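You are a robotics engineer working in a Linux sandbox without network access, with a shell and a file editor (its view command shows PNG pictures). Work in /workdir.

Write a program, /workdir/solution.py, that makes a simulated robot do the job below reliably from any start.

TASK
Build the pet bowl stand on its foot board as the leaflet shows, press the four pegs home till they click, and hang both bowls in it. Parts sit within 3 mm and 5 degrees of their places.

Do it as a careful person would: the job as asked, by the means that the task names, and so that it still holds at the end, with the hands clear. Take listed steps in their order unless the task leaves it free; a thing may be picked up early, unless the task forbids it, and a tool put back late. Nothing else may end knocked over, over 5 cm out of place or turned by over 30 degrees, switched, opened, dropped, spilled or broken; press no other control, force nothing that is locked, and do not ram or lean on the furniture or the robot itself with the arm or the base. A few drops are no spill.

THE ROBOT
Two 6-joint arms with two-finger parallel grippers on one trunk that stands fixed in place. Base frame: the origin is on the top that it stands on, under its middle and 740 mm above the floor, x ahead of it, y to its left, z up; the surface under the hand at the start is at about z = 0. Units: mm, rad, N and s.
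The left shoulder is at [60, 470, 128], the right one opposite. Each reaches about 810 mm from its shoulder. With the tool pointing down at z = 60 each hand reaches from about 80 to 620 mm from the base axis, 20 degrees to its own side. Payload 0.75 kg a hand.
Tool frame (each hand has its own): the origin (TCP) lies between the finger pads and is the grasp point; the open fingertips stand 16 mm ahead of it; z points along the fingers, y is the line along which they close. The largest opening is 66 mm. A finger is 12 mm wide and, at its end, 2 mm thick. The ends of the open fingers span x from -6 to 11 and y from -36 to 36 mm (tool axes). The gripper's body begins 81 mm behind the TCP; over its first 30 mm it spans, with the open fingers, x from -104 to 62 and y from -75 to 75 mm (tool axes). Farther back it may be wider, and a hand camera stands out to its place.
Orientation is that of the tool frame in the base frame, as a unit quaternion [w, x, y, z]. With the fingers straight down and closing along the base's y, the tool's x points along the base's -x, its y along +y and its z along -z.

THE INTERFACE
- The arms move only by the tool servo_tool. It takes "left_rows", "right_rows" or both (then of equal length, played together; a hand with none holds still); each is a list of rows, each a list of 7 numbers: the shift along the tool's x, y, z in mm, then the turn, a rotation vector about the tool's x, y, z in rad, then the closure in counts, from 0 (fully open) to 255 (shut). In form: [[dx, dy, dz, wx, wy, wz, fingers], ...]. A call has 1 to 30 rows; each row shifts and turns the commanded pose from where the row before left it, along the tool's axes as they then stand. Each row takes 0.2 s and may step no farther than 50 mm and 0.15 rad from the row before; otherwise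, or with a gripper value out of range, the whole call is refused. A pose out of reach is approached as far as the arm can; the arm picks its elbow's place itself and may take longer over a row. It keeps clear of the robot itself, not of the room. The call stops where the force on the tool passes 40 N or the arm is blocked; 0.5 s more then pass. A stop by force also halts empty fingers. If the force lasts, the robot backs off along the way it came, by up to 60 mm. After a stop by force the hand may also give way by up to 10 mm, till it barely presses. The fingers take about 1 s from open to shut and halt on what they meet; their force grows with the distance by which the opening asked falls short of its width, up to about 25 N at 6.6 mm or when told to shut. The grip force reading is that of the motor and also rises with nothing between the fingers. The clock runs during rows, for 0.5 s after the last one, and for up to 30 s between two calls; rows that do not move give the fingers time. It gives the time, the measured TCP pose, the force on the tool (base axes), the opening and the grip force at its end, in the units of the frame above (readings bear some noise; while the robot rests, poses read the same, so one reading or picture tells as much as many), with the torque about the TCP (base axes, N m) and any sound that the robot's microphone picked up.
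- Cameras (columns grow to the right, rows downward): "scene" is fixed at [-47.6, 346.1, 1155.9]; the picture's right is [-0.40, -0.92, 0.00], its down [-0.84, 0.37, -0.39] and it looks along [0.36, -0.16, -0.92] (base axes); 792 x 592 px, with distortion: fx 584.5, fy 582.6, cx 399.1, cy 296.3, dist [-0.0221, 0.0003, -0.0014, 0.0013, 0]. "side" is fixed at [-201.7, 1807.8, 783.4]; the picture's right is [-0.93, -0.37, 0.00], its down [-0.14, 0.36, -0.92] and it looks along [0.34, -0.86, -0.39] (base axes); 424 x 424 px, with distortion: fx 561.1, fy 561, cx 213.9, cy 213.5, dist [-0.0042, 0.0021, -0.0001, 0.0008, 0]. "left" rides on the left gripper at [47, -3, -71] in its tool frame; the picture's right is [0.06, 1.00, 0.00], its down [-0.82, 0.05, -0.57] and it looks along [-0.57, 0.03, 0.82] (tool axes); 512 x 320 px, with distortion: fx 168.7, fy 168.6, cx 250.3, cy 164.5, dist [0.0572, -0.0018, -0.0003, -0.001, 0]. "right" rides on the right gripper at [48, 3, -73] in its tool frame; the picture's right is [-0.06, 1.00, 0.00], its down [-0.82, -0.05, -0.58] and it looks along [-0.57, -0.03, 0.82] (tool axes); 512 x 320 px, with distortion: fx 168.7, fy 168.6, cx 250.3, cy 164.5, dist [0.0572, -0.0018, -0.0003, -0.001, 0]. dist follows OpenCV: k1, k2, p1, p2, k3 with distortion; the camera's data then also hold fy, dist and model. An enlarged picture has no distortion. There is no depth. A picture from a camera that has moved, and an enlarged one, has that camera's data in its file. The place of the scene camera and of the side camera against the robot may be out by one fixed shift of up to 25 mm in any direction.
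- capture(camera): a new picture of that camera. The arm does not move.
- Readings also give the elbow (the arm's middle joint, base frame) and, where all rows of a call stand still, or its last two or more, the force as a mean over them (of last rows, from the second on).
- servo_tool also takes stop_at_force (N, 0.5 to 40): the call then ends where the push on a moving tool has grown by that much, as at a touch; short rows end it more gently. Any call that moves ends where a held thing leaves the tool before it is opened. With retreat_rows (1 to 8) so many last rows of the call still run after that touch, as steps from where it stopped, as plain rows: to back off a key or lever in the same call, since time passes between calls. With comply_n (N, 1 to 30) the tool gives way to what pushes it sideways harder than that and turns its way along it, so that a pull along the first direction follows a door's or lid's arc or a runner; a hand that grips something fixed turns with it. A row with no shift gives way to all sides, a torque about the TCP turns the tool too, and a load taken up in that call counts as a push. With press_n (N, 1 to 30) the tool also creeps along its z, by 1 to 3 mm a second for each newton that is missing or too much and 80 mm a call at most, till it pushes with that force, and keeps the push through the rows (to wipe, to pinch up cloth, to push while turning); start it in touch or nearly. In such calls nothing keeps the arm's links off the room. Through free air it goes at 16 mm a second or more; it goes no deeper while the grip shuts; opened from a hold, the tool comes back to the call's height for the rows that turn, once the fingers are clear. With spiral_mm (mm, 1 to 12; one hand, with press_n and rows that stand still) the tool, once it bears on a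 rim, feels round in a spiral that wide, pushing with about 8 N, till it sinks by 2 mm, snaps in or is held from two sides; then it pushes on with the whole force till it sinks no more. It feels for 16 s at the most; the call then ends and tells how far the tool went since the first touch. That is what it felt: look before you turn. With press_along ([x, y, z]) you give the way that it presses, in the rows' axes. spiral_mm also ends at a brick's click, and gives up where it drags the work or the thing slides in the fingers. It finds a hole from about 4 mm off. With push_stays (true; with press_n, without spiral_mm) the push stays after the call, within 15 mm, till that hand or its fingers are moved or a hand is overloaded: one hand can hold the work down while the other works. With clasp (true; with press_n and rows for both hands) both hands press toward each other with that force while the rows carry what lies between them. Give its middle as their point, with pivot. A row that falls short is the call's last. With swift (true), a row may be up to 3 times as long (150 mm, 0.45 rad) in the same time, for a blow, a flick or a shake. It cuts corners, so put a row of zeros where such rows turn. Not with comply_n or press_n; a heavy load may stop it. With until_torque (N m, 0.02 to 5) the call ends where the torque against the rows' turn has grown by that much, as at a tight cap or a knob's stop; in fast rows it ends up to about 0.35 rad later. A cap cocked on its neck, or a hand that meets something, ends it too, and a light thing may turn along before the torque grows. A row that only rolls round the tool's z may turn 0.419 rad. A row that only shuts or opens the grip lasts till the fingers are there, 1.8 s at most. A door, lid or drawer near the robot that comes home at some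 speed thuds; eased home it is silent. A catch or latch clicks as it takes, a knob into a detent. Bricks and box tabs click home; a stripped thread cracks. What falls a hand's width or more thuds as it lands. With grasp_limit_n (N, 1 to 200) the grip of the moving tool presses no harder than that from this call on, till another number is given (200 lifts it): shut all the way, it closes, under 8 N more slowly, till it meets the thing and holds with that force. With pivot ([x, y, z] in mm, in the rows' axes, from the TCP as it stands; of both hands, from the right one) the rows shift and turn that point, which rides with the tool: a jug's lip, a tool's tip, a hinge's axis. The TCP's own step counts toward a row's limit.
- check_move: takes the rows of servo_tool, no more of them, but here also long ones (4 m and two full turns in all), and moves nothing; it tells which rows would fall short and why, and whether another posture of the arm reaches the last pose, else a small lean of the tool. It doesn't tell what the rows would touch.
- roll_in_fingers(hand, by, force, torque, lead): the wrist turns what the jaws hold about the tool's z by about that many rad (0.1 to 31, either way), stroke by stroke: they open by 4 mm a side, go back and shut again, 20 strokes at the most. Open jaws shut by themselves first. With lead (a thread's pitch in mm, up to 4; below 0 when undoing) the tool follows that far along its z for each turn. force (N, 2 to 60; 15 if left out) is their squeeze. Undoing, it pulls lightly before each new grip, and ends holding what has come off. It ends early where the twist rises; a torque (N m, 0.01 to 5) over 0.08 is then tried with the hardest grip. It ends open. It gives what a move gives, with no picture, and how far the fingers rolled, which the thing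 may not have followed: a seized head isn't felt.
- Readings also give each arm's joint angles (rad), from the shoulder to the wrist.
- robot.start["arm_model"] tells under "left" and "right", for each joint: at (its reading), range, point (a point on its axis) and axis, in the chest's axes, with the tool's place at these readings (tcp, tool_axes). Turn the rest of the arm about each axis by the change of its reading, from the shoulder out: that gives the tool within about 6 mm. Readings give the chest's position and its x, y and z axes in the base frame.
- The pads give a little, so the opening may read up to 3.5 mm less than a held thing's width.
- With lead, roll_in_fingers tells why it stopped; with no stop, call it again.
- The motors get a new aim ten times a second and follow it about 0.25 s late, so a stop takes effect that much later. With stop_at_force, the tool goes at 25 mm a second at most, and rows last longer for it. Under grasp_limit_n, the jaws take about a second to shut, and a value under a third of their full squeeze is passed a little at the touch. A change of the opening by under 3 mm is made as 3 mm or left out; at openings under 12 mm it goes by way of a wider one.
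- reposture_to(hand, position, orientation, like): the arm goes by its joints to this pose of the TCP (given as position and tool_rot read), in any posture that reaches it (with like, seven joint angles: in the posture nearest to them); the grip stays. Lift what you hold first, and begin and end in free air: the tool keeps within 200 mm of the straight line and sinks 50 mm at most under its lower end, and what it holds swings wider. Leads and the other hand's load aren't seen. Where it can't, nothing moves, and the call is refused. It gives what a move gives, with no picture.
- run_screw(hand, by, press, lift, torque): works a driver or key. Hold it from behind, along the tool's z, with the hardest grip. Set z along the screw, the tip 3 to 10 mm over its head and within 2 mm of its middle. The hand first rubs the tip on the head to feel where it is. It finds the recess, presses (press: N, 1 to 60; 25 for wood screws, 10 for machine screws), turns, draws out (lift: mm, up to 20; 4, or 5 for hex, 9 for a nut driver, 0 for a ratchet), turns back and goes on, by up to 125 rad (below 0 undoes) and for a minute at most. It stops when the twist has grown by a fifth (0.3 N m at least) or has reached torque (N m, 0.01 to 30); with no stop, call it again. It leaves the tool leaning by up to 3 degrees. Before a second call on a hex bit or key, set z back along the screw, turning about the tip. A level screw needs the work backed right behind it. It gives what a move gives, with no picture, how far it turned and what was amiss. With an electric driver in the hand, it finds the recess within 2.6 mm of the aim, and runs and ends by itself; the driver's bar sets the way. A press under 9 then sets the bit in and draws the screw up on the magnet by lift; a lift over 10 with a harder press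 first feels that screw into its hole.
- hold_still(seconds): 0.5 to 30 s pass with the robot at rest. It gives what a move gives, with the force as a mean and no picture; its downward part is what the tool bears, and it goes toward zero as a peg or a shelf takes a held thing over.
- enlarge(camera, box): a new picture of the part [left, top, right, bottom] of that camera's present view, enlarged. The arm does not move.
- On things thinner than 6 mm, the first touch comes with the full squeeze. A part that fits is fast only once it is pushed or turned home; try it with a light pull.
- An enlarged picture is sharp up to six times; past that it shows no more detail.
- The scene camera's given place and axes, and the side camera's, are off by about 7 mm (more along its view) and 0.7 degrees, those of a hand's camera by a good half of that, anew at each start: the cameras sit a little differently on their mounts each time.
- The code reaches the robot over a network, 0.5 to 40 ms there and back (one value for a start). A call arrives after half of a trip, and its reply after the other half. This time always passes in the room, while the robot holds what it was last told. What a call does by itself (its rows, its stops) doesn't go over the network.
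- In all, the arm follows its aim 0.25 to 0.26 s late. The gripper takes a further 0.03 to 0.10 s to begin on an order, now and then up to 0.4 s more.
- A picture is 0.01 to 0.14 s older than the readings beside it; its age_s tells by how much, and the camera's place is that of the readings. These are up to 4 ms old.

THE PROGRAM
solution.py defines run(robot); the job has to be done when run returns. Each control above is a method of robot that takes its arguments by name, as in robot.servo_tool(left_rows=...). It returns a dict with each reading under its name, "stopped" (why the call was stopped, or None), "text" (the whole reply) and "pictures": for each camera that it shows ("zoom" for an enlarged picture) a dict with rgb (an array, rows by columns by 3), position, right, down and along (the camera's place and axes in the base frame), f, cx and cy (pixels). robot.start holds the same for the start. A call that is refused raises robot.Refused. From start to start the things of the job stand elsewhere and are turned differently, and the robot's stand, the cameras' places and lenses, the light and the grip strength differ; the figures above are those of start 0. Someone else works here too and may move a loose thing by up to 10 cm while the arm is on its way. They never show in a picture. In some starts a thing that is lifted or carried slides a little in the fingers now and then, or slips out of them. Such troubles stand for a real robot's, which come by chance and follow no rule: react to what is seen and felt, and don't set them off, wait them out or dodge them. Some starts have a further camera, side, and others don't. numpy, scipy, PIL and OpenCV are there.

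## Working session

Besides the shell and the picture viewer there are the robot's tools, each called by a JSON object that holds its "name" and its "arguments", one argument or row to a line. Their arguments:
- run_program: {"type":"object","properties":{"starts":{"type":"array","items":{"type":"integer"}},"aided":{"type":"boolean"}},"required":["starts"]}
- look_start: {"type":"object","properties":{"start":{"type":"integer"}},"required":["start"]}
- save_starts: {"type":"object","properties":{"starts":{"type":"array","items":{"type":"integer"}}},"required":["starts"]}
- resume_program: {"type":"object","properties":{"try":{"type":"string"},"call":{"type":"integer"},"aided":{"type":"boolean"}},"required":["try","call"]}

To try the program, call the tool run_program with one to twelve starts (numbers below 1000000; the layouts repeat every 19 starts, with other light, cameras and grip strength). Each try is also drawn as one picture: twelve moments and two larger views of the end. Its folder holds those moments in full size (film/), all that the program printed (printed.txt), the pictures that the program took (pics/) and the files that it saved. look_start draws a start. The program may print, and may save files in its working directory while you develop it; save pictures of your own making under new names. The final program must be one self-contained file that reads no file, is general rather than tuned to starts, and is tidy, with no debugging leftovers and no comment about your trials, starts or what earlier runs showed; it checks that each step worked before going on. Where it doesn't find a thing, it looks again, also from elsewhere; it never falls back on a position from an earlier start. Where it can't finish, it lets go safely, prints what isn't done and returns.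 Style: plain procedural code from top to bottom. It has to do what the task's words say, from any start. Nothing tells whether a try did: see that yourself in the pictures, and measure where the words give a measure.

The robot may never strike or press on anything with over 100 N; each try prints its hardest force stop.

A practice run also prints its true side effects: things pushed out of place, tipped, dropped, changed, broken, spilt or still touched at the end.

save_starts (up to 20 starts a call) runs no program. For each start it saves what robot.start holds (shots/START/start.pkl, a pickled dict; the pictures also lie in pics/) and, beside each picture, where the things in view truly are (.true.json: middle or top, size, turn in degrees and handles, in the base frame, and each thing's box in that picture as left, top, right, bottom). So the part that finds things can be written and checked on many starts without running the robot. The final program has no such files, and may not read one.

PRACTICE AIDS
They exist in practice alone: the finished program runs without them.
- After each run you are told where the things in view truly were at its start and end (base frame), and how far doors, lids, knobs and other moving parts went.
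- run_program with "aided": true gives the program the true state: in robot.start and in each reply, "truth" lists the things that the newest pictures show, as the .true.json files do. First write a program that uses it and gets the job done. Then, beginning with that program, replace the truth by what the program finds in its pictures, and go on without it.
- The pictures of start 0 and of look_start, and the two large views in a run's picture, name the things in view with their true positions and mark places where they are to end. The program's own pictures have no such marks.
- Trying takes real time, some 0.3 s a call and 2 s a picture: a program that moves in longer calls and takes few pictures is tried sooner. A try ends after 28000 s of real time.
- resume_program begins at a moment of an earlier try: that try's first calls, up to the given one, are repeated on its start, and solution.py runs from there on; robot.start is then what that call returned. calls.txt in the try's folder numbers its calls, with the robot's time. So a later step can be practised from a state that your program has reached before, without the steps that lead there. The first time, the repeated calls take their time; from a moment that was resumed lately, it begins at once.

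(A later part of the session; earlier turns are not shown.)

```bash
cd /workdir && cat src/a_kin.py src/b_solid.py src/c_fit.py
```

```text
import functools
import itertools

import cv2
import numpy as np
from scipy.spatial.transform import Rotation

# ---------------------------------------------------------------- poses (mm, 4 x 4 matrices)

EX, EY, EZ = np.eye(3)


def unit(v):
    v = np.asarray(v, float)
    return v / np.linalg.norm(v)


def rot(v):
    return cv2.Rodrigues(np.asarray(v, float))[0]


def rotvec(R):
    return Rotation.from_matrix(R[:3, :3]).as_rotvec()


def pose(p=(0, 0, 0), R=None):
    T = np.eye(4)
    T[:3, 3] = p
    if R is not None:
        T[:3, :3] = R
    return T


def turned(axis, degrees):
    return pose(R=rot(axis * np.radians(degrees)))


def facing(p, z, y):
    """The pose at p with this z axis, and its y axis as near to y as can be."""
    z = unit(z)
    x = unit(np.cross(y, z))
    return pose(p, np.column_stack([x, np.cross(z, x), z]))


def inv(T):
    return pose(-T[:3, :3].T @ T[:3, 3], T[:3, :3].T)


def apply(T, pts):
    return np.asarray(pts, float) @ T[:3, :3].T + T[:3, 3]


def wrap(a):
    return (a + np.pi) % (2 * np.pi) - np.pi


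def twist(x):
    return pose(x[:3], rot(x[3:]))


def untwist(T):
    return np.r_[T[:3, 3], rotvec(T)]


def adjoint(T):
    """Carries a small twist from T's frame to the frame that T is given in."""
    (x, y, z), A = T[:3, 3], np.zeros((6, 6))
    A[:3, :3] = A[3:, 3:] = T[:3, :3]
    A[:3, 3:] = np.array([[0, -z, y], [z, 0, -x], [-y, x, 0]]) @ T[:3, :3]
    return A


def blend(A, B, s):
    return pose(A[:3, 3] + s * (B[:3, 3] - A[:3, 3]), A[:3, :3] @ rot(s * rotvec(inv(A) @ B)))


def gap(A, B):
    """Distance (mm) and angle (degrees) between two poses."""
    c = ((A[:3, :3] * B[:3, :3]).sum() - 1) / 2
    return np.linalg.norm(A[:3, 3] - B[:3, 3]), np.degrees(np.arccos(min(max(c, -1), 1)))


def doubt(shift, turn):
    """Covariance of a twist from its spread along (mm) and about (degrees) the three axes."""
    return np.diag(np.r_[np.ones(3) * shift, np.radians(np.ones(3) * turn)] ** 2 + 1e-12)


def spread(T, shift, turn, frame=None):
    """The same in T's frame, for a spread given in another frame (by default the base's axes at T)."""
    A = adjoint(inv(T) @ (pose(T[:3, 3]) if frame is None else frame))
    return A @ doubt(shift, turn) @ A.T


# ---------------------------------------------------------------- the arms' kinematics

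SHOULDER = {'left': np.array([60., 470, 128]), 'right': np.array([60., -470, 128])}
SIDE = {'left': -1, 'right': 1}
OTHER = {'left': 'right', 'right': 'left'}
UPPER, CRANK, FORE, HAND = 305.9, 0.1959, 300.0, 199.7
Q_MIN = np.array([-3.054, -1.815, 0.035, -3.054, -1.833, -3.054])
Q_MAX = np.array([3.054, 1.222, 3.107, 3.054, 2.199, 3.054])


def link_frames(hand, q):
    """Poses of the upper arm, the forearm, the rolled forearm at the wrist, and the tool."""
    s, R1 = SIDE[hand], rot(EZ * SIDE[hand] * q[0])
    upper = pose(SHOULDER[hand], R1 @ rot(EY * (q[1] + CRANK)))
    fore = pose(upper[:3, 3] + upper[:3, 2] * UPPER, R1 @ rot(EY * (q[1] + q[2])))
    wrist = pose(fore[:3, 3] + fore[:3, 2] * FORE, fore[:3, :3] @ rot(EZ * s * q[3]))
    R6 = wrist[:3, :3] @ rot(EY * q[4]) @ rot(EZ * s * q[5])
    return upper, fore, wrist, pose(wrist[:3, 3] + R6[:, 2] * HAND, R6)


def fk(hand, q):
    return link_frames(hand, q)[3]


def jacobian(hand, q, point=(0, 0, 0)):
    """How a point of the tool shifts and the tool turns with each joint, in the base's axes."""
    (upper, fore, wrist, tool), s = link_frames(hand, q), SIDE[hand]
    points = np.array([T[:3, 3] for T in (upper, upper, fore, wrist, wrist, wrist)])
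    axes = np.array([s * EZ, upper[:3, 1], fore[:3, 1], s * fore[:3, 2], wrist[:3, 1], s * tool[:3, 2]])
    return np.vstack([np.cross(axes, apply(tool, point) - points).T, axes.T])


def ik(hand, T, near=None):
    """Joint angles for a tool pose (elbow up), or None if it is too far."""
    s = SIDE[hand]
    w = T[:3, 3] - T[:3, 2] * HAND - SHOULDER[hand]
    r, d = np.hypot(w[0], w[1]), np.linalg.norm(w)
    if d > UPPER + FORE - 0.01 or d < 20:
        return None
    turn = np.arctan2(w[1], w[0])
    bend = np.arccos((d * d - UPPER ** 2 - FORE ** 2) / (2 * UPPER * FORE))
    lean = np.arctan2(r, w[2]) - np.arctan2(FORE * np.sin(bend), UPPER + FORE * np.cos(bend))
    M = (rot(EZ * turn) @ rot(EY * (lean + bend))).T @ T[:3, :3]
    a, b, c = np.arctan2(M[1, 2], M[0, 2]), np.arccos(min(max(M[2, 2], -1), 1)), np.arctan2(M[2, 1], -M[2, 0])
    q = np.array([s * turn, lean - CRANK, bend + CRANK, s * a, b, s * c])
    if near is not None:
        if near[4] < 0:
            q[3:] = q[3] + np.pi, -b, q[5] + np.pi
        q[[0, 3, 5]] = (near + wrap(q - near))[[0, 3, 5]]
    return q


def read_pose(reply, hand):
    w, x, y, z = reply[hand + '_tool_rot']
    return pose(reply[hand + '_position'], Rotation.from_quat([x, y, z, w]).as_matrix())


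def read_joints(reply, hand):
    """The joint angles of a reply, sharpened by the tool's pose, which is given more finely."""
    q = np.delete(np.array(reply[hand + '_joint angles'], float), 2)
    T, read = fk(hand, q), read_pose(reply, hand)
    weight = np.r_[np.full(6, 1 / 3e-4), np.full(3, 1 / 0.05), np.full(3, 1 / 6e-4)]
    miss = np.r_[np.zeros(6), read[:3, 3] - T[:3, 3], rotvec(read @ inv(T))]
    return q + np.linalg.lstsq(np.vstack([np.eye(6), jacobian(hand, q)]) * weight[:, None], miss * weight, rcond=None)[0]


# ---------------------------------------------------------------- six-sided solids, for clearance and for lines of sight

def solid(low, high, step=12.0):
    """The solid between two level rectangles (x0, x1, y0, y1, z): its planes, skin points and ball."""
    corners = np.array([[[[r[i], r[2 + j], r[4]] for r in (low, high)] for j in (0, 1)] for i in (0, 1)], float)
    centre, planes = corners.mean((0, 1, 2)), []
    for axis, end in np.ndindex(3, 2):
        face = np.take(corners, end, axis)
        n = unit(np.cross(face[1, 1] - face[0, 0], face[1, 0] - face[0, 1]))
        n *= np.sign(n @ (face[0, 0] - centre))
        planes.append(np.r_[n, -n @ face[0, 0]])
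    shares = [np.linspace(0, 1, int(np.linalg.norm(np.diff(corners, axis=k), axis=3).mean() / step) + 2) for k in range(3)]
    grid = np.stack(np.meshgrid(*shares), -1).reshape(-1, 3)
    u, v, w = (np.c_[1 - s, s] for s in grid[(grid % 1 == 0).any(1)].T)
    return dict(planes=np.array(planes), skin=np.einsum('ni,nj,nk,ijkd->nd', u, v, w, corners), centre=centre,
                radius=np.linalg.norm(corners - centre, axis=3).max())


def box(x0, x1, y0, y1, z0, z1, step=12.0):
    return solid((x0, x1, y0, y1, z0), (x0, x1, y0, y1, z1), step)


def walls_of(bodies, grow=0.0):
    """The planes, in the base frame, of a list of (solid, pose)."""
    return np.array([s['planes'] @ inv(T) for s, T in bodies]).reshape(-1, 6, 4) - [0, 0, 0, grow]


def heights(walls, pts):
    return walls[..., :3] @ np.transpose(pts) + walls[..., 3:]


def clearance(bodies, walls, enough=40.0):
    """The least distance from the bodies to the walls, or enough if it is more than that."""
    centres = [apply(T, s['centre']) for s, T in bodies]
    close = heights(walls, centres).max(1) - [s['radius'] for s, _ in bodies] < enough
    return min([enough] + [heights(walls[near], apply(T, s['skin'])).max(1).min()
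                           for (s, T), near in zip(bodies, close.T) if near.any()])


def screened(walls, pts, eye):
    """Which points the walls hide from the eye."""
    if walls is None or not len(walls) or not len(pts):
        return np.zeros(len(pts), bool)
    a, b = heights(walls, pts), heights(walls, [eye])
    t = a / np.where(np.abs(a - b) < 1e-9, 1e-9, a - b)
    enter, leave = np.where(a > 0, t, 0).max(1), np.where(b > 0, t, 1).min(1)
    return ((enter < leave) & ~((a > 0) & (b > 0)).any(1)).any(0)


FINGERS = {s: [solid((a, b, *sorted((s * c, s * d)), z0), (e, f, *sorted((s * g, s * h)), z1), step)
               for a, b, c, d, z0, e, f, g, h, z1, step in ((-10.3, 13.3, 0, 13.4, -10, -0.7, 9.4, 0, 1.5, 16.3, 4.5),
                                                            (-20, 19.5, 2, 25.5, -36, -10.3, 13.3, 0, 13.4, -10, 9),
                                                            (-26, 30.5, 4, 28, -52, -20, 19.5, 2, 25.5, -36, 12),
                                                            (-26, 30.5, 5, 28, -82, -26, 30.5, 4, 28, -52, 14))] for s in (1, -1)}
PALM = [box(-24, 24, -76, 76, -106, -81, 16), box(-106, -30, -24, 24, -140, -88, 18), box(-36, 30, -34, 34, -225, -106, 22)]
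HAND_CAMERA = box(22, 66, -13, 13, -94, -66)
UPPER_ARM, FOREARM = box(-75, 30, -42, 42, -20, 330, 45), box(-32, 32, -34, 34, -25, 290, 32)
PEDESTAL = [box(-65, 65, -65, 65, -128, 35), box(-120, 120, -120, 120, -128, -112), box(-220, -60, -70, 70, -128, -60)]
BENCH_TOP, POST = box(-900, 1500, -1500, 1500, -100, 0, 2000), box(-150, 55, -55, 55, 0, 900, 2000)
NEXT_BENCH = box(60, 1500, -1500, -660, 0, 260, 2000)


def hand_bodies(T, width):
    """The hand's solids with its tool at T: the eight of the fingers first, its camera last."""
    sides = {s: T @ pose(EY * s * width / 2) for s in FINGERS}
    return [(f, sides[s]) for s in FINGERS for f in FINGERS[s]] + [(s, T) for s in PALM + [HAND_CAMERA]]


# ---------------------------------------------------------------- shapes as edge points

def edge_points(a, b, n1, n2, r, step=2.0):
    """Rows of point, direction, the two faces' normals and the rounding, along one edge."""
    a, b = np.asarray(a, float), np.asarray(b, float)
    n = max(1, int(round((np.linalg.norm(b - a) - 2 * abs(r)) / step)))
    d = unit(b - a)
    a, b = a + d * abs(r), b - d * abs(r)
    return [np.r_[a + (b - a) * (i + 0.5) / n, d, n1, n2, r] for i in range(n)]


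def ring_points(centre, radius, up, out, r=0.0, step=2.0):
    """The same for a level circle; up and out (+1 or -1) give its two faces."""
    n = max(16, int(2 * np.pi * radius / step))
    rows = []
    for a in (np.arange(n) + 0.5) * 2 * np.pi / n:
        e = np.array([np.cos(a), np.sin(a), 0])
        rows.append(np.r_[centre + radius * e, np.cross(EZ, e), up * EZ, out * e, r])
    return rows


def block_shape(solids, cuts=(), bevel=0.3, step=2.0):
    """Edge points and filled cells of boxes (x0, x1, y0, y1, z0, z1) with boxes cut out."""
    every = np.array(list(solids) + list(cuts), float).reshape(-1, 3, 2)
    marks = [np.unique(every[:, k]) for k in range(3)]
    mid = np.stack(np.meshgrid(*[(m[1:] + m[:-1]) / 2 for m in marks], indexing='ij'), -1)
    inside = [((mid > b[:, 0]) & (mid < b[:, 1])).all(-1) for b in every]
    filled = np.any(inside[:len(solids)], 0) & ~np.any(inside[len(solids):] + [np.zeros_like(inside[0])], 0)
    padded, rows, axes = np.pad(filled, 1), [], np.eye(3)
    for k in range(3):
        i, j = (k + 1) % 3, (k + 2) % 3
        grid = padded.transpose(k, i, j)
        for u, v in np.ndindex(len(marks[i]), len(marks[j])):
            four = grid[1:-1, u:u + 2, v:v + 2].reshape(-1, 4)
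            code = np.where(four.sum(1) == 1, four.argmax(1), np.where(four.sum(1) == 3, 4 + four.argmin(1), -1))
            ends = np.r_[0, np.flatnonzero(np.diff(code)) + 1, len(code)]
            for lo, hi in zip(ends, ends[1:]):
                c = code[lo]
                if c >= 0:
                    s = 1 if c < 4 else -1
                    at = marks[i][u] * axes[i] + marks[j][v] * axes[j]
                    rows += edge_points(at + marks[k][lo] * axes[k], at + marks[k][hi] * axes[k],
                                        s * (1 - c % 4 // 2 * 2) * axes[i], s * (1 - c % 2 * 2) * axes[j],
                                        bevel if c < 4 else -1e-3, step)
    boxes = []
    for u, v in np.ndindex(filled.shape[1:]):
        ends = np.flatnonzero(np.diff(np.r_[0, filled[:, u, v], 0]))
        boxes += [[marks[0][[lo, hi]], marks[1][u:u + 2], marks[2][v:v + 2]] for lo, hi in ends.reshape(-1, 2)]
    return dict(edges=np.array(rows), boxes=np.array(boxes), holes=[], rods=[])


def hidden(shape, pts, eye, behind=False):
    """Which points (in the shape's frame) the shape hides from the eye, or lies behind."""
    ray = (eye - pts) * (-3.0 if behind else 1.0)
    ray[np.abs(ray) < 1e-9] = 1e-9
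    out = np.zeros(len(pts), bool)
    if len(shape['boxes']):
        t = (shape['boxes'][None] - pts[:, None, :, None]) / ray[:, None, :, None]
        t0, t1 = np.maximum(t.min(3).max(2), 0), np.minimum(t.max(3).min(2), 1)
        hit = t1 > t0
        for x, y, radius in shape['holes']:
            free = [np.hypot(pts[:, :1] + s * ray[:, :1] - x, pts[:, 1:2] + s * ray[:, 1:2] - y) < radius for s in (t0, t1)]
            hit &= ~(free[0] & free[1])
        out |= hit.any(1)
    for radius, z0, z1 in shape['rods']:
        t = np.sort((np.array([z0, z1]) - pts[:, 2:]) / ray[:, 2:], 1).clip(0, 1)
        near = (-(pts[:, :2] * ray[:, :2]).sum(1) / (ray[:, :2] ** 2).sum(1)).clip(t[:, 0], t[:, 1])
        out |= (t[:, 1] > t[:, 0]) & (np.linalg.norm(pts[:, :2] + near[:, None] * ray[:, :2], axis=1) < radius)
    return out


def visible_edges(shape, eye, up):
    """Point, direction, outward normal, outline flag and level (1 upper, -1 lower) of the edge points that face the eye."""
    E = shape['edges']
    P, D, N1, N2, r = E[:, :3], E[:, 3:6], E[:, 6:9], E[:, 9:12], E[:, 12:]
    centre = P - r * (N1 + N2)
    ray = eye - centre
    dist = np.linalg.norm(ray, axis=1, keepdims=True)
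    ray = ray / dist
    a, b = (ray * N1).sum(1), (ray * N2).sum(1)
    rod = ~N1.any(1)
    outline = rod | ((r[:, 0] >= 0) & (np.minimum(a, b) < 0))
    side = np.cross(D, ray)
    side /= np.linalg.norm(side, axis=1, keepdims=True) + 1e-9
    side *= np.where(rod | ((side * (N1 + N2)).sum(1) > 0), 1, -1)[:, None]
    N = np.where(outline[:, None], side, (N1 + N2) * 0.7071)
    N[rod] += ray[rod] * (r / dist)[rod]
    P = centre + r * N
    keep = (rod | np.where(r[:, 0] >= 0, np.maximum(a, b) > 0.03, np.minimum(a, b) > 0.1))
    keep &= np.abs((D * ray).sum(1)) < 0.995
    keep[keep] = ~hidden(shape, P[keep] + N[keep] * (0.25 + 0.45 * r[keep] * ~rod[keep, None]), eye)
    level = ((N1 + N2) @ up * (r[:, 0] >= 0)).round() * (np.abs(D @ up) < 0.3)
    return P[keep], D[keep], side[keep], outline[keep], level[keep]


# ---------------------------------------------------------------- pictures

def as_view(pic):
    R = np.column_stack([pic['right'], pic['down'], pic['along']])
    u, _, vt = np.linalg.svd(R)
    return dict(T=pose(pic['position'], u @ vt), f=np.array([pic['f'], pic.get('fy', pic['f'])]),
                c=np.array([pic['cx'], pic['cy']]), dist=pic.get('dist'),
                rgb=cv2.GaussianBlur(pic['rgb'].astype(np.float32), (0, 0), 0.7))


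def pixels(view, pts):
    """Pixels of points given in the camera's frame."""
    xy = pts[..., :2] / np.maximum(pts[..., 2:], 1e-3)
    if view['dist'] is not None:
        k1, k2, p1, p2 = view['dist'][:4]
        x, y = xy[..., 0].clip(-2.5, 2.5), xy[..., 1].clip(-2.5, 2.5)
        rr = x * x + y * y
        g = 1 + k1 * rr + k2 * rr * rr
        xy = np.stack([x * g + 2 * p1 * x * y + p2 * (rr + 2 * x * x), y * g + p1 * (rr + 2 * y * y) + 2 * p2 * x * y], -1)
    return xy * view['f'] + view['c']


def project(view, pts):
    return pixels(view, apply(inv(view['T']), pts))


def in_picture(view, uv, margin=2):
    h, w = view['rgb'].shape[:2]
    return (uv[..., 0] > margin) & (uv[..., 0] < w - 1 - margin) & (uv[..., 1] > margin) & (uv[..., 1] < h - 1 - margin)


def sample(img, uv):
    uv = np.asarray(uv, np.float32)
    flat = uv.reshape(len(uv), -1, 2)
    out = cv2.remap(img, flat[..., 0], flat[..., 1], cv2.INTER_LINEAR, borderMode=cv2.BORDER_REPLICATE)
    return out.reshape(uv.shape[:-1] + img.shape[2:])
```

```bash
cd /workdir && cat src/d_loc.py src/e_parts.py src/f_find.py
```

```text
def chroma(rgb):
    x = np.log(rgb + 6.0)
    return np.stack([x[..., 0] - x[..., 1], x[..., 1] - x[..., 2]], -1)


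def bench_colour(view):
    """The chroma of the bare bench in a picture that shows much of it."""
    grid = np.stack(np.meshgrid(np.arange(120, 600, 10.), np.arange(-450, 650, 10.), [0.]), -1).reshape(-1, 3)
    seen = apply(inv(view['T']), grid)
    uv = pixels(view, seen)
    rgb = sample(view['rgb'], uv[in_picture(view, uv) & (seen[:, 2] > 50)])
    c, light = chroma(rgb), rgb.mean(1)
    plain = (c[:, 0] < np.percentile(c[:, 0], 40)) & (light > 0.6 * np.median(light))
    return np.median(c[plain], 0)


def material_map(view, material):
    """How much each pixel looks like the material, 0 to 1."""
    if material not in view:
        if 'chroma' not in view:
            view['chroma'] = chroma(view['rgb']) - view['grey']
        a, b, light = view['chroma'][..., 0], view['chroma'][..., 1], view['rgb'].mean(2)
        ramp = lambda x, lo, hi: ((x - lo) / (hi - lo)).clip(0, 1)
        glare = ramp(light, 190, 240)
        if material == 'pine':
            m = ramp(0.5 * a + b + 0.09 * glare, 0.10, 0.22) * ramp(a - 0.45 * b, 0.21, 0.13)
        elif material == 'board':
            m = ramp(a - 0.3 * b + 0.05 * glare, 0.14, 0.24) * ramp(b - 0.35 * a, -0.02, 0.06)
        elif material == 'beech':
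            m = ramp(a + 0.06 * glare, 0.13, 0.20) * ramp(b + 0.06 * glare, 0.12, 0.20) * ramp(a - 0.5 * b + 0.03 * glare, 0.03, 0.09)
        elif material == 'peg':
            m = ramp(a, 0.14, 0.30) * ramp(a - 1.2 * b, 0.02, 0.12) * ramp(light, 150, 120)
        elif material == 'finger':
            ratio = np.log((view['rgb'] + 12) / (view['open'] + 12))
            m = ramp(np.abs(ratio - np.median(ratio[:len(ratio) // 3], (0, 1))).max(2), 0.05, 0.18)
        else:
            m = ramp(b + 0.3 * np.abs(a), 0.0, -0.04) * ramp(light, 60, 90)
        view[material] = m.astype(np.float32)
    return view[material]


def outline_field(view, material):
    """For each of twelve outward directions, the distance to the material's nearest such outline."""
    key = material + ' outline'
    if key not in view:
        m = cv2.GaussianBlur(material_map(view, material), (0, 0), 1.0)
        gx, gy = cv2.Sobel(m, cv2.CV_32F, 1, 0), cv2.Sobel(m, cv2.CV_32F, 0, 1)
        solid = (m > 0.5).astype(np.uint8)
        rim = (solid > cv2.erode(solid, np.ones((3, 3), np.uint8))) & (np.hypot(gx, gy) > 0.4)
        v, u = np.nonzero(rim)
        angle = np.arctan2(-gy[v, u], -gx[v, u])
        field = np.empty((12,) + m.shape, np.uint8)
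        for k in range(12):
            near = np.abs(wrap(angle - k * np.pi / 6)) < 0.42
            img = np.ones(m.shape, np.uint8)
            img[v[near], u[near]] = 0
            field[k] = 2 * cv2.distanceTransform(img, cv2.DIST_L2, 3).clip(0, 127)
        view[key] = field
    return view[key]


def edges_in_view(view, shape, T, walls=None, fine=True):
    """The edge points of a shape that a picture shows, with their pixels and outward normals there.

    For a fine fit, a lower edge is left out where the upper one, which always shows better, runs close beside it."""
    eye = view['T'][:3, 3]
    P, D, N, outline, level = visible_edges(shape, apply(inv(T), eye), T[2, :3])
    C = inv(view['T']) @ T
    seen = apply(C, P)
    uv = pixels(view, seen)
    along = pixels(view, apply(C, P + 0.1 * D)) - uv
    length = np.linalg.norm(along, axis=1) + 1e-9
    normal = along[:, ::-1] * [1, -1] / length[:, None]
    normal *= np.where(((pixels(view, apply(C, P + 0.1 * N)) - uv) * normal).sum(1) < 0, -1, 1)[:, None]
    keep = in_picture(view, uv, 3) & (seen[:, 2] > 25)
    if fine:
        lower, upper = np.flatnonzero(keep & (level < 0)), np.flatnonzero(keep & (level > 0) & ~outline)
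        apart = uv[lower, None] - uv[upper]
        near = np.maximum(7, 3 * view['f'][0] / seen[lower, 2:])
        beside = (np.abs((apart * normal[lower, None]).sum(2)) < near) & (np.abs(D[lower] @ D[upper].T) > 0.9)
        beside &= np.linalg.norm(apart, axis=2) < 1.5 * near + 1.5 * np.abs(P[lower] @ T[2, :3] - (P[upper] @ T[2, :3])[:, None]).T * view['f'][0] / seen[lower, 2:]
        keep[lower[beside.any(1)]], outline[upper[beside.any(0)]] = False, True
    keep[keep] = ~screened(walls, apply(T, P[keep] + 0.4 * N[keep]), eye)
    return P[keep], N[keep], outline[keep], uv[keep], normal[keep], length[keep] * 10, level[keep]


def outline_points(view, shape, T, walls=None):
    """Some points of a shape's outline: in its frame, their pixels, their outward directions (of twelve) and weights."""
    P, N, outline, uv, normal, *_ = edges_in_view(view, shape, T, walls, False)
    outline[outline] = ~hidden(shape, P[outline] + 1.2 * N[outline], apply(inv(T), view['T'][:3, 3]), True)
    pick = np.flatnonzero(outline)[np.linspace(0, outline.sum() - 1, min(outline.sum(), 80)).astype(int)]
    bins = np.round(np.arctan2(normal[pick, 1], normal[pick, 0]) * 6 / np.pi).astype(int) % 12
    weight = np.bincount(bins, minlength=12)[bins] ** -0.45
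    return P[pick], uv[pick], bins, weight / max(weight.sum(), 1e-9)


def outline_match(view, shape, T):
    """How well a shape's outline lies on its material's, 0 to 1."""
    _, uv, bins, weight = outline_points(view, shape, T)
    u, v = (uv + 0.5).astype(int).T
    return 1 / (1 + (outline_field(view, shape['material'])[bins, v, u] / 4.0) ** 2) @ weight


def search(view, shape, T, cov, walls=None, count=900):
    """Coarse pose: of many drawn from the prior, the one whose outline best matches the material's."""
    field, rng = outline_field(view, shape['material']), np.random.default_rng(0)
    root, C = np.linalg.cholesky(cov + 1e-12 * np.eye(6)), inv(view['T']) @ T
    mean, scatter, best = np.zeros(6), np.eye(6) * 1.3, 0.0
    for turn in range(6 if count > 400 else 4):
        P, _, bins, weight = outline_points(view, shape, T @ twist(root @ mean), walls)
        if len(P) < 8:
            break
        z = mean + rng.standard_normal((count * (2 if turn == 0 else 1), 6)) @ np.linalg.cholesky(scatter).T
        z[0] = mean
        x = z @ root.T
        moved = P @ (C[:3, :3] @ Rotation.from_rotvec(x[:, 3:]).as_matrix()).transpose(0, 2, 1)
        uv = pixels(view, moved + apply(C, x[:, :3])[:, None])
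        reach = max(1.5, 0.3 * np.median(np.linalg.norm(uv - uv[0], axis=2)))
        inside = in_picture(view, uv)
        at = np.where(inside[..., None], uv + 0.5, 0).astype(int)
        score = np.where(inside, 1 / (1 + (field[bins, at[..., 1], at[..., 0]] / (2 * reach)) ** 2), 0.3) @ weight
        order = np.argsort(0.002 * (z ** 2).sum(1) - score)[:25]
        mean, best = z[order[0]], score[order[0]]
        scatter = (z[order] - mean).T @ (z[order] - mean) / 25 + 1e-5 * np.eye(6)
    return T @ twist(root @ mean), best


def find_edges(view, material, uv, normal, outline, level, reach):
    """Offsets (px) along the normals, and weights, of the three likeliest edges at each point."""
    s = np.arange(-reach - 2.5, reach + 2.51, 0.5)
    at = uv[:, None] + s[None, :, None] * normal[:, None]
    side = normal[:, None, ::-1] * [1, -1]
    rgb = sum(sample(view['rgb'], at + k * side) for k in (-1.2, 0, 1.2)) / 3
    own = sample(material_map(view, material), at)
    g = np.linalg.norm(rgb[:, 2:] - rgb[:, :-2], axis=2) * 100 / (rgb[:, 1:-1].mean(2) + 30)
    left, mid, right = g[:, 3:-5], g[:, 4:-4], g[:, 5:-3]
    inner, outer = own[:, :-10], own[:, 10:]
    sides = np.where(outline[:, None], inner * (1 - 0.5 * outer), 0.5 * inner * outer)
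    strength = mid / (mid + 10) * np.where(level[:, None] > 0, np.maximum(sides, 0.8 * np.maximum(inner, outer * ~outline[:, None])), sides)
    strength *= (mid >= left) & (mid > right) & (mid > 1.5)
    offset = s[5:-5] + 0.25 * (left - right) / np.minimum(left - 2 * mid + right, -1e-6)
    top = np.argsort(-strength, 1)[:, :3]
    return np.take_along_axis(offset, top, 1), np.take_along_axis(strength, top, 1)


def refine(views, shape, T, prior, cov, walls=None, start=1.5):
    """Fine pose from the edges in the pictures: the pose, its covariance and the share of outline found."""
    info, post, share = np.linalg.inv(cov + 1e-12 * np.eye(6)), cov, 0.0
    for slack in (start, 0.6 * start, 0.35 * start, 0.3, 0.25):
        found = []
        for view in views:
            P, N, outline, uv, normal, scale, level = edges_in_view(view, shape, T, walls)
            if len(P):
                C = inv(view['T']) @ T
                px = view['f'][0] / apply(C, P)[:, 2]
                tol = np.maximum(slack * px, 0.4 + 0.6 * slack)
                offset, strength = find_edges(view, shape['material'], uv, normal, outline, level, int(min(2.5 * np.median(tol) + 1, 30)))
                move = [pixels(view, apply(C, P + 0.01 * e)) - uv for e in np.eye(3)]
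                J = np.column_stack([(m * normal).sum(1) * 100 for m in move])
                noise = np.hypot(0.3, 0.2 * px) * np.sqrt(np.maximum(1, 3 / scale)) * np.where((level < 0) & (apply(T, P)[:, 2] < 5), 2.5, 1)
                found.append((np.c_[J, np.cross(P, J)], offset, strength, tol, noise, outline))
        if not found:
            return T, cov, 0.0
        J, offset, strength, tol, noise, outline = map(np.concatenate, zip(*found))
        away, x, rows = untwist(inv(prior) @ T), np.zeros(6), np.arange(len(J))
        for _ in range(4):
            miss = offset - (J @ x)[:, None]
            vote = strength / (1 + (miss / tol[:, None]) ** 2) ** 2
            pick = vote.argmax(1)
            w = vote[rows, pick] / noise ** 2
            post = np.linalg.inv(J.T @ (J * w[:, None]) + info)
            x = post @ (J.T @ (w * offset[rows, pick]) - info @ away)
        T = T @ twist(x)
        good = ((np.abs(miss) < 2 * tol[:, None]) & (strength > 0.12)).any(1)
        share = good[outline].sum() / max(outline.sum(), 15)
    return T, post, share


# ---------------------------------------------------------------- the parts (origin in the middle, z up as built)

CORNERS = [(145 * i, 66 * j) for i in (-1, 1) for j in (-1, 1)]
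BOWL_HOLES = [(-70, 0), (70, 0)]
HOLDER_HOLES = [(x, 0) for x in (-66, -22, 22, 66)]


def lying(axis, quarters):
    return rot(axis * quarters * np.pi / 2)


def rail_shape(length, body, height, cuts=()):
    h = height / 2
    return block_shape([(-body / 2, body / 2, -7, 7, -h, h), (-length / 2, length / 2, -4, 4, -h, h)], cuts, 0.9)


def with_rings(shape, rings):
    return dict(shape, edges=np.vstack([shape['edges']] + rings))


def leg_shape():
    shape = block_shape([(-15, 15, -15, 15, -36.7, 53.5), (-8, 8, -8, 8, -53.5, -36.7)],
                        [(7.6, 16, -4.25, 4.25, 25.7, 54), (-4.25, 4.25, 7.6, 16, 25.7, 54)], 0.3, 1.5)
    return with_rings(shape, [ring_points(EZ * 53.5, 4.25, 1, -1)])


def top_shape():
    shape = block_shape([(-170, 170, -85, 85, -7, 7)], bevel=0.6, step=3)
    E = shape['edges']
    holes = [(x, y, 56.5) for x, y in BOWL_HOLES] + [(x, y, 4.75) for x, y in CORNERS]
    shape.update(edges=E[(np.abs(E[:, 0]) < 163) | (np.abs(E[:, 1]) < 78)], holes=holes)
    return with_rings(shape, [ring_points([x, y, 7 * up], r, up, -1, 0.2, 3) for x, y, r in holes for up in (1, -1)])


def peg_shape():
    rows = ring_points(EZ * 21, 9, 1, 1, 2.6) + ring_points(EZ * 7, 9, -1, 1, 0.4) + ring_points(EZ * -21, 4, -1, 1, 1.6)
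    for radius, lo, hi in ((9, 8, 18.5), (4, -19, 6)):
        rows += [np.r_[0, 0, z, way * EZ, np.zeros(6), radius] for z in np.arange(lo, hi, 1.3) for way in (1, -1)]
    return dict(edges=np.array(rows), boxes=[], holes=[], rods=[(8.6, 7.2, 19), (3.7, -19.5, 7.2)])


def bowl_shape():
    return dict(edges=np.array(ring_points(EZ * 20.5, 63.5, 1, 1, 0.8, 3)), boxes=[], holes=[], rods=[])


def holder_shape():
    shape = block_shape([(-85, 85, -15, 15, -10, 10)], step=3)
    return with_rings(shape, [ring_points([x, y, 10], 4.4, 1, -1) for x, y in HOLDER_HOLES])


def board_shape():
    return block_shape([(-170, 170, -85, 85, -12, 12)], [(x - 8.5, x + 8.5, y - 8.5, y + 8.5, -6, 13) for x, y in CORNERS], 0.3, 2.5)


def finger_shape(width):
    """The outline of the two fingers as their hand's camera sees it, in the tool's frame."""
    wires = [((14.2, 13.1, -9.3), (9.4, 1.3, 16.1)), ((9.4, 0, 16.1), (-0.7, 0, 16.3)), ((-0.7, 0, 16.3), (-22.9, 6.3, -45))]
    rows = []
    for side in (1, -1):
        for wire in np.add(wires, [0, width / 2, 0]) * [1, side, 1]:
            rows += edge_points(*wire[::side], np.zeros(3), np.zeros(3), 0.0, 1.5)[1:-1]
    return dict(edges=np.array(rows), boxes=[], holes=[], rods=[], material='finger', half=(15, 40, 20))


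def rail_rests(height):
    return [pose((0, 0, height / 2)), pose((0, 0, 7), lying(EX, 1))]


# rests: the ways it can lie on the bench; twins: turns that look alike from afar; same: turns that change nothing.
HALF_TURNS = [np.eye(3), lying(EZ, 2), lying(EX, 2), lying(EY, 2)]
SHAPES = {
    'board': dict(board_shape(), material='board', count=1, half=(170, 85, 12), rests=[pose((0, 0, 12))]),
    'top': dict(top_shape(), material='pine', count=1, half=(170, 85, 7), rests=[pose((0, 0, 7))]),
    'holder': dict(holder_shape(), material='beech', count=1, half=(85, 15, 10), rests=[pose((0, 0, 10))]),
    'leg': dict(leg_shape(), material='pine', count=4, half=(15, 15, 53.5), rests=[pose((0, 0, 15), lying(EY, 1))],
                twins=[lying(EZ, k) for k in range(4)]),
    'long rail': dict(rail_shape(272.6, 258.6, 28, [(-4.25, 4.25, 2.1, 8, -6, 15)]), material='pine', count=2,
                      half=(136.3, 7, 14), rests=rail_rests(28), twins=HALF_TURNS),
    'end rail': dict(rail_shape(114.6, 100.6, 28), material='pine', count=2, half=(57.3, 7, 14), rests=rail_rests(28)),
    'cross rail': dict(rail_shape(126.6, 116.6, 20), material='pine', count=1, half=(63.3, 7, 10), rests=rail_rests(20)),
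    'peg': dict(peg_shape(), material='peg', count=4, half=(9, 9, 21), rests=[pose((0, 0, 7.6), rot(EY * np.radians(80)))]),
    'bowl': dict(bowl_shape(), material='steel', count=2, half=(63.5, 63.5, 20.5), rests=[pose((0, 0, 20.5))]),
}


def hull_solids(kind):
    x, y, z = SHAPES[kind]['half']
    if kind == 'bowl':
        return [(solid((-47, 47, -21, 21, -z), (-61, 61, -26, 26, z)), turned(EZ, 45 * k)) for k in range(4)]
    if kind == 'peg':
        return [(box(-8.5, 8.5, -8.5, 8.5, 7, z, 6), np.eye(4)), (box(-4, 4, -4, 4, -z, 7, 6), np.eye(4))]
    if kind == 'leg':
        return [(box(-x, x, -y, y, -36.7, z), np.eye(4)), (box(-8, 8, -8, 8, -z, -36.7), np.eye(4))]
    return [(box(-x, x, -y, y, -z, z), np.eye(4))]


HULLS = {kind: hull_solids(kind) for kind in SHAPES}


# ---------------------------------------------------------------- finding the parts from above

BENCH = (30, 760, -560, 790)


def on_plane(view, uv, z):
    """Where the rays of pixels of an undistorted picture meet a level plane."""
    ray = np.c_[(np.reshape(uv, (-1, 2)) - view['c']) / view['f'], np.ones(np.size(uv) // 2)] @ view['T'][:3, :3].T
    return view['T'][:3, 3] + ray * ((z - view['T'][2, 3]) / ray[:, 2:])


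def stitch(tiles):
    """One picture from enlarged ones of the same camera."""
    f = tiles[0]['f']
    corners = np.array([(np.array([[0, 0], t['rgb'].shape[1::-1]]) - t['c']) * f / t['f'] for t in tiles])
    lo, hi = corners[:, 0].min(0), corners[:, 1].max(0)
    size = tuple(int(n) for n in hi - lo)
    rgb, weight = np.zeros(size[::-1] + (3,), np.float32), np.full(size[::-1], 1e-6, np.float32)
    for t in tiles:
        k = f / t['f']
        M = np.c_[np.diag(k), -t['c'] * k - lo]
        w = cv2.distanceTransform(np.pad(np.ones(np.subtract(t['rgb'].shape[:2], 4), np.uint8), 2), cv2.DIST_L1, 3)
        w = cv2.warpAffine(np.minimum(w, 25), M, size)
        rgb += cv2.warpAffine(t['rgb'], M, size) * w[..., None]
        weight += w
    return dict(tiles[0], c=-lo, rgb=rgb / weight[..., None])


def hull_pixels(view, shape, T, grow=0.0):
    half = np.array(shape['half']) + grow
    if shape['material'] == 'steel':
        a = np.linspace(0, 2 * np.pi, 24)
        pts = np.r_[np.c_[np.cos(a), np.sin(a), a * 0 + 1] * half, np.c_[np.cos(a), np.sin(a), a * 0 - 1.4] * half * 0.7]
    else:
        pts = (np.array(list(np.ndindex(2, 2, 2))) * 2 - 1) * half
    return cv2.convexHull(project(view, apply(T, pts)).clip(-1e4, 1e4).round().astype(np.int32))


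def edge_support(view, shape, T, walls):
    """How well a picture bears out every edge of a shape, inner ones too."""
    P, N, outline, uv, normal, _, level = edges_in_view(view, shape, T, walls)
    if not len(P):
        return 0.0
    px = view['f'][0] / apply(inv(view['T']) @ T, P)[:, 2]
    offset, strength = find_edges(view, shape['material'], uv, normal, outline, level, int(0.7 * np.median(px)) + 2)
    return ((strength * (np.abs(offset) < np.maximum(0.7 * px, 1.0)[:, None])).max(1).clip(0, 0.3) - 0.1).sum()


def guesses(view, kind, contour, level):
    """Poses of a part lying on the bench whose outline fits a blob's, with their scores."""
    shape, field = SHAPES[kind], outline_field(view, SHAPES[kind]['material'])
    rim = on_plane(view, contour, 10 + level)
    step = np.roll(rim, -7, 0) - np.roll(rim, 7, 0)
    yaws = np.radians(np.arange(180))
    votes = np.exp(-(wrap(2 * (np.arctan2(step[:, 1], step[:, 0])[:, None] - yaws)) / 0.12) ** 2).sum(0)
    peaks = (votes >= np.roll(votes, 1)) & (votes > np.roll(votes, -1)) & (votes > 0.35 * votes.max())
    yaws = yaws[peaks][np.argsort(-votes[peaks])[:3]]
    yaws = {'leg': np.r_[yaws, yaws + np.pi], 'peg': np.arange(24) * np.pi / 12, 'bowl': [0.0]}.get(kind, yaws)
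    box = cv2.boundingRect(contour)
    pitch = max(2, int(np.sqrt(box[2] * box[3] / 2500)))
    spots = np.stack(np.meshgrid(np.arange(box[0], box[0] + box[2], pitch), np.arange(box[1], box[1] + box[3], pitch)), -1).reshape(-1, 2)
    hull, middle, found = cv2.convexHull(contour), contour[:, 0].mean(0), []
    spots = spots[[cv2.pointPolygonTest(hull, (int(u), int(v)), True) > -pitch for u, v in spots]]
    for rest in shape['rests']:
        for yaw in yaws:
            T = pose(on_plane(view, middle, rest[2, 3] + level)[0], rot(EZ * yaw) @ rest[:3, :3])
            _, uv, bins, weight = outline_points(view, shape, T)
            if len(uv) < 8:
                continue
            at = (spots[:, None] + uv - middle + 0.5).astype(int).clip(0, np.array(field.shape[:0:-1]) - 1)
            score = 1 / (1 + (field[bins, at[..., 1], at[..., 0]] / (3.0 + 1.5 * pitch)) ** 2) @ weight
            T[:3, 3] = on_plane(view, spots[score.argmax()], T[2, 3])[0]
            found.append((score.max(), kind, rest, T))
    return found


def find_parts(view, kinds, area, level=0.0, loose=0.0):
    """Every part of these kinds (of one material) that a picture from above shows lying at a level, best first."""
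    material, found = SHAPES[kinds[0]]['material'], []
    mm = view['T'][2, 3] / view['f'][0]
    least = (1200 if material == 'steel' else 0.8 * min(np.prod(sorted(SHAPES[k]['half'])[::2]) for k in kinds)) / mm ** 2
    mask = cv2.morphologyEx((material_map(view, material) > 0.5).astype(np.uint8) * area, cv2.MORPH_OPEN, np.ones((3, 3), np.uint8))
    for _ in range(40):
        contour = max(cv2.findContours(mask, cv2.RETR_EXTERNAL, cv2.CHAIN_APPROX_NONE)[0], key=cv2.contourArea, default=None)
        if contour is None or cv2.contourArea(contour) < least:
            break
        extent = max(cv2.minAreaRect(contour)[1]) * mm
        tried = [g for k in kinds if 0.7 < extent / max(SHAPES[k]['half']) < 9 for g in guesses(view, k, contour, level)]
        best = None
        for _, kind, rest, T in sorted((g for g in tried if g[0] > 0.35), key=lambda g: -g[0])[:3]:
            shape = SHAPES[kind]
            cov = spread(T, (3, 3, 1), (0.3, 0.3, 6 if kind == 'peg' else 2)) + loose * spread(T, 25, 1, view['T'])
            U, _, share = refine([view], shape, search(view, shape, T, cov, count=200)[0], T, cov)
            score = outline_match(view, shape, U) + share
            if score > 1.2 and (best is None or score > best['score']):
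                best = dict(kind=kind, T=U, seen=inv(view['T']) @ U, rest=pose(EZ * level) @ rest, score=score)
            if score > 1.7:
                break
        before = mask.sum()
        if best is not None:
            cv2.fillConvexPoly(mask, hull_pixels(view, SHAPES[best['kind']], best['T'], 2), 0)
        if before - mask.sum() > 0.5 * least:
            found.append(best)
        else:
            cv2.drawContours(mask, [contour], -1, 0, -1)
    return sorted(found, key=lambda p: -p['score'])


def find_leaflet(view, area):
    """The leaflet as an obstacle: it rises from the longest straight front edge of white paper on the bench."""
    xs, ys = np.arange(380, 740, 2.0), np.arange(-450, 750, 4.0)
    uv = project(view, np.stack(np.broadcast_arrays(xs[None], ys[:, None], 0.0), -1))
    rgb, free = sample(view['rgb'], uv), (sample(area, uv) > 0) & in_picture(view, uv)
    light, tint = rgb.min(2), np.abs(chroma(rgb) - view['grey']).max(2)
    step = np.minimum(light[:, 6:-1], light[:, 7:]) / (np.maximum(light[:, :-7], light[:, 2:-5]) + 5)
    edge = (step > 1.3) & (tint[:, 6:-1] < 0.15) & free[:, 6:-1] & free[:, 2:-5] & (light[:, 6:-1] > 1.15 * np.median(light[free]))
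    row, column = np.nonzero(edge & ~np.roll(edge, 1, 1))
    pts, best = np.c_[xs[column] + 11, ys[row]], None
    for slope, x in itertools.product(np.arange(-0.3, 0.3, 0.01), np.arange(380, 760, 3)):
        on = pts[np.abs(pts[:, 0] - x - slope * pts[:, 1]) < 3.5]
        if len(on) > 50:
            counts = np.searchsorted(on[:, 1], on[:, 1] + 440) - np.arange(len(on))
            on = on[counts.argmax():][:counts.max()]
            score = min(len(on), 90) - 0.15 * on[:, 0].mean()
            if len(on) > 50 and (best is None or score > best[0]):
                best = score, on
    if best is None:
        return []
    slope, x = np.polyfit(best[1][:, 1], best[1][:, 0], 1)
    y = (best[1][0, 1] + best[1][-1, 1]) / 2
    return [(solid((-4, 180, -213, 213, 0), (135, 180, -213, 213, 262), 2000), pose((x + slope * y, y, 0), rot(-EZ * np.arctan(slope))))]
```

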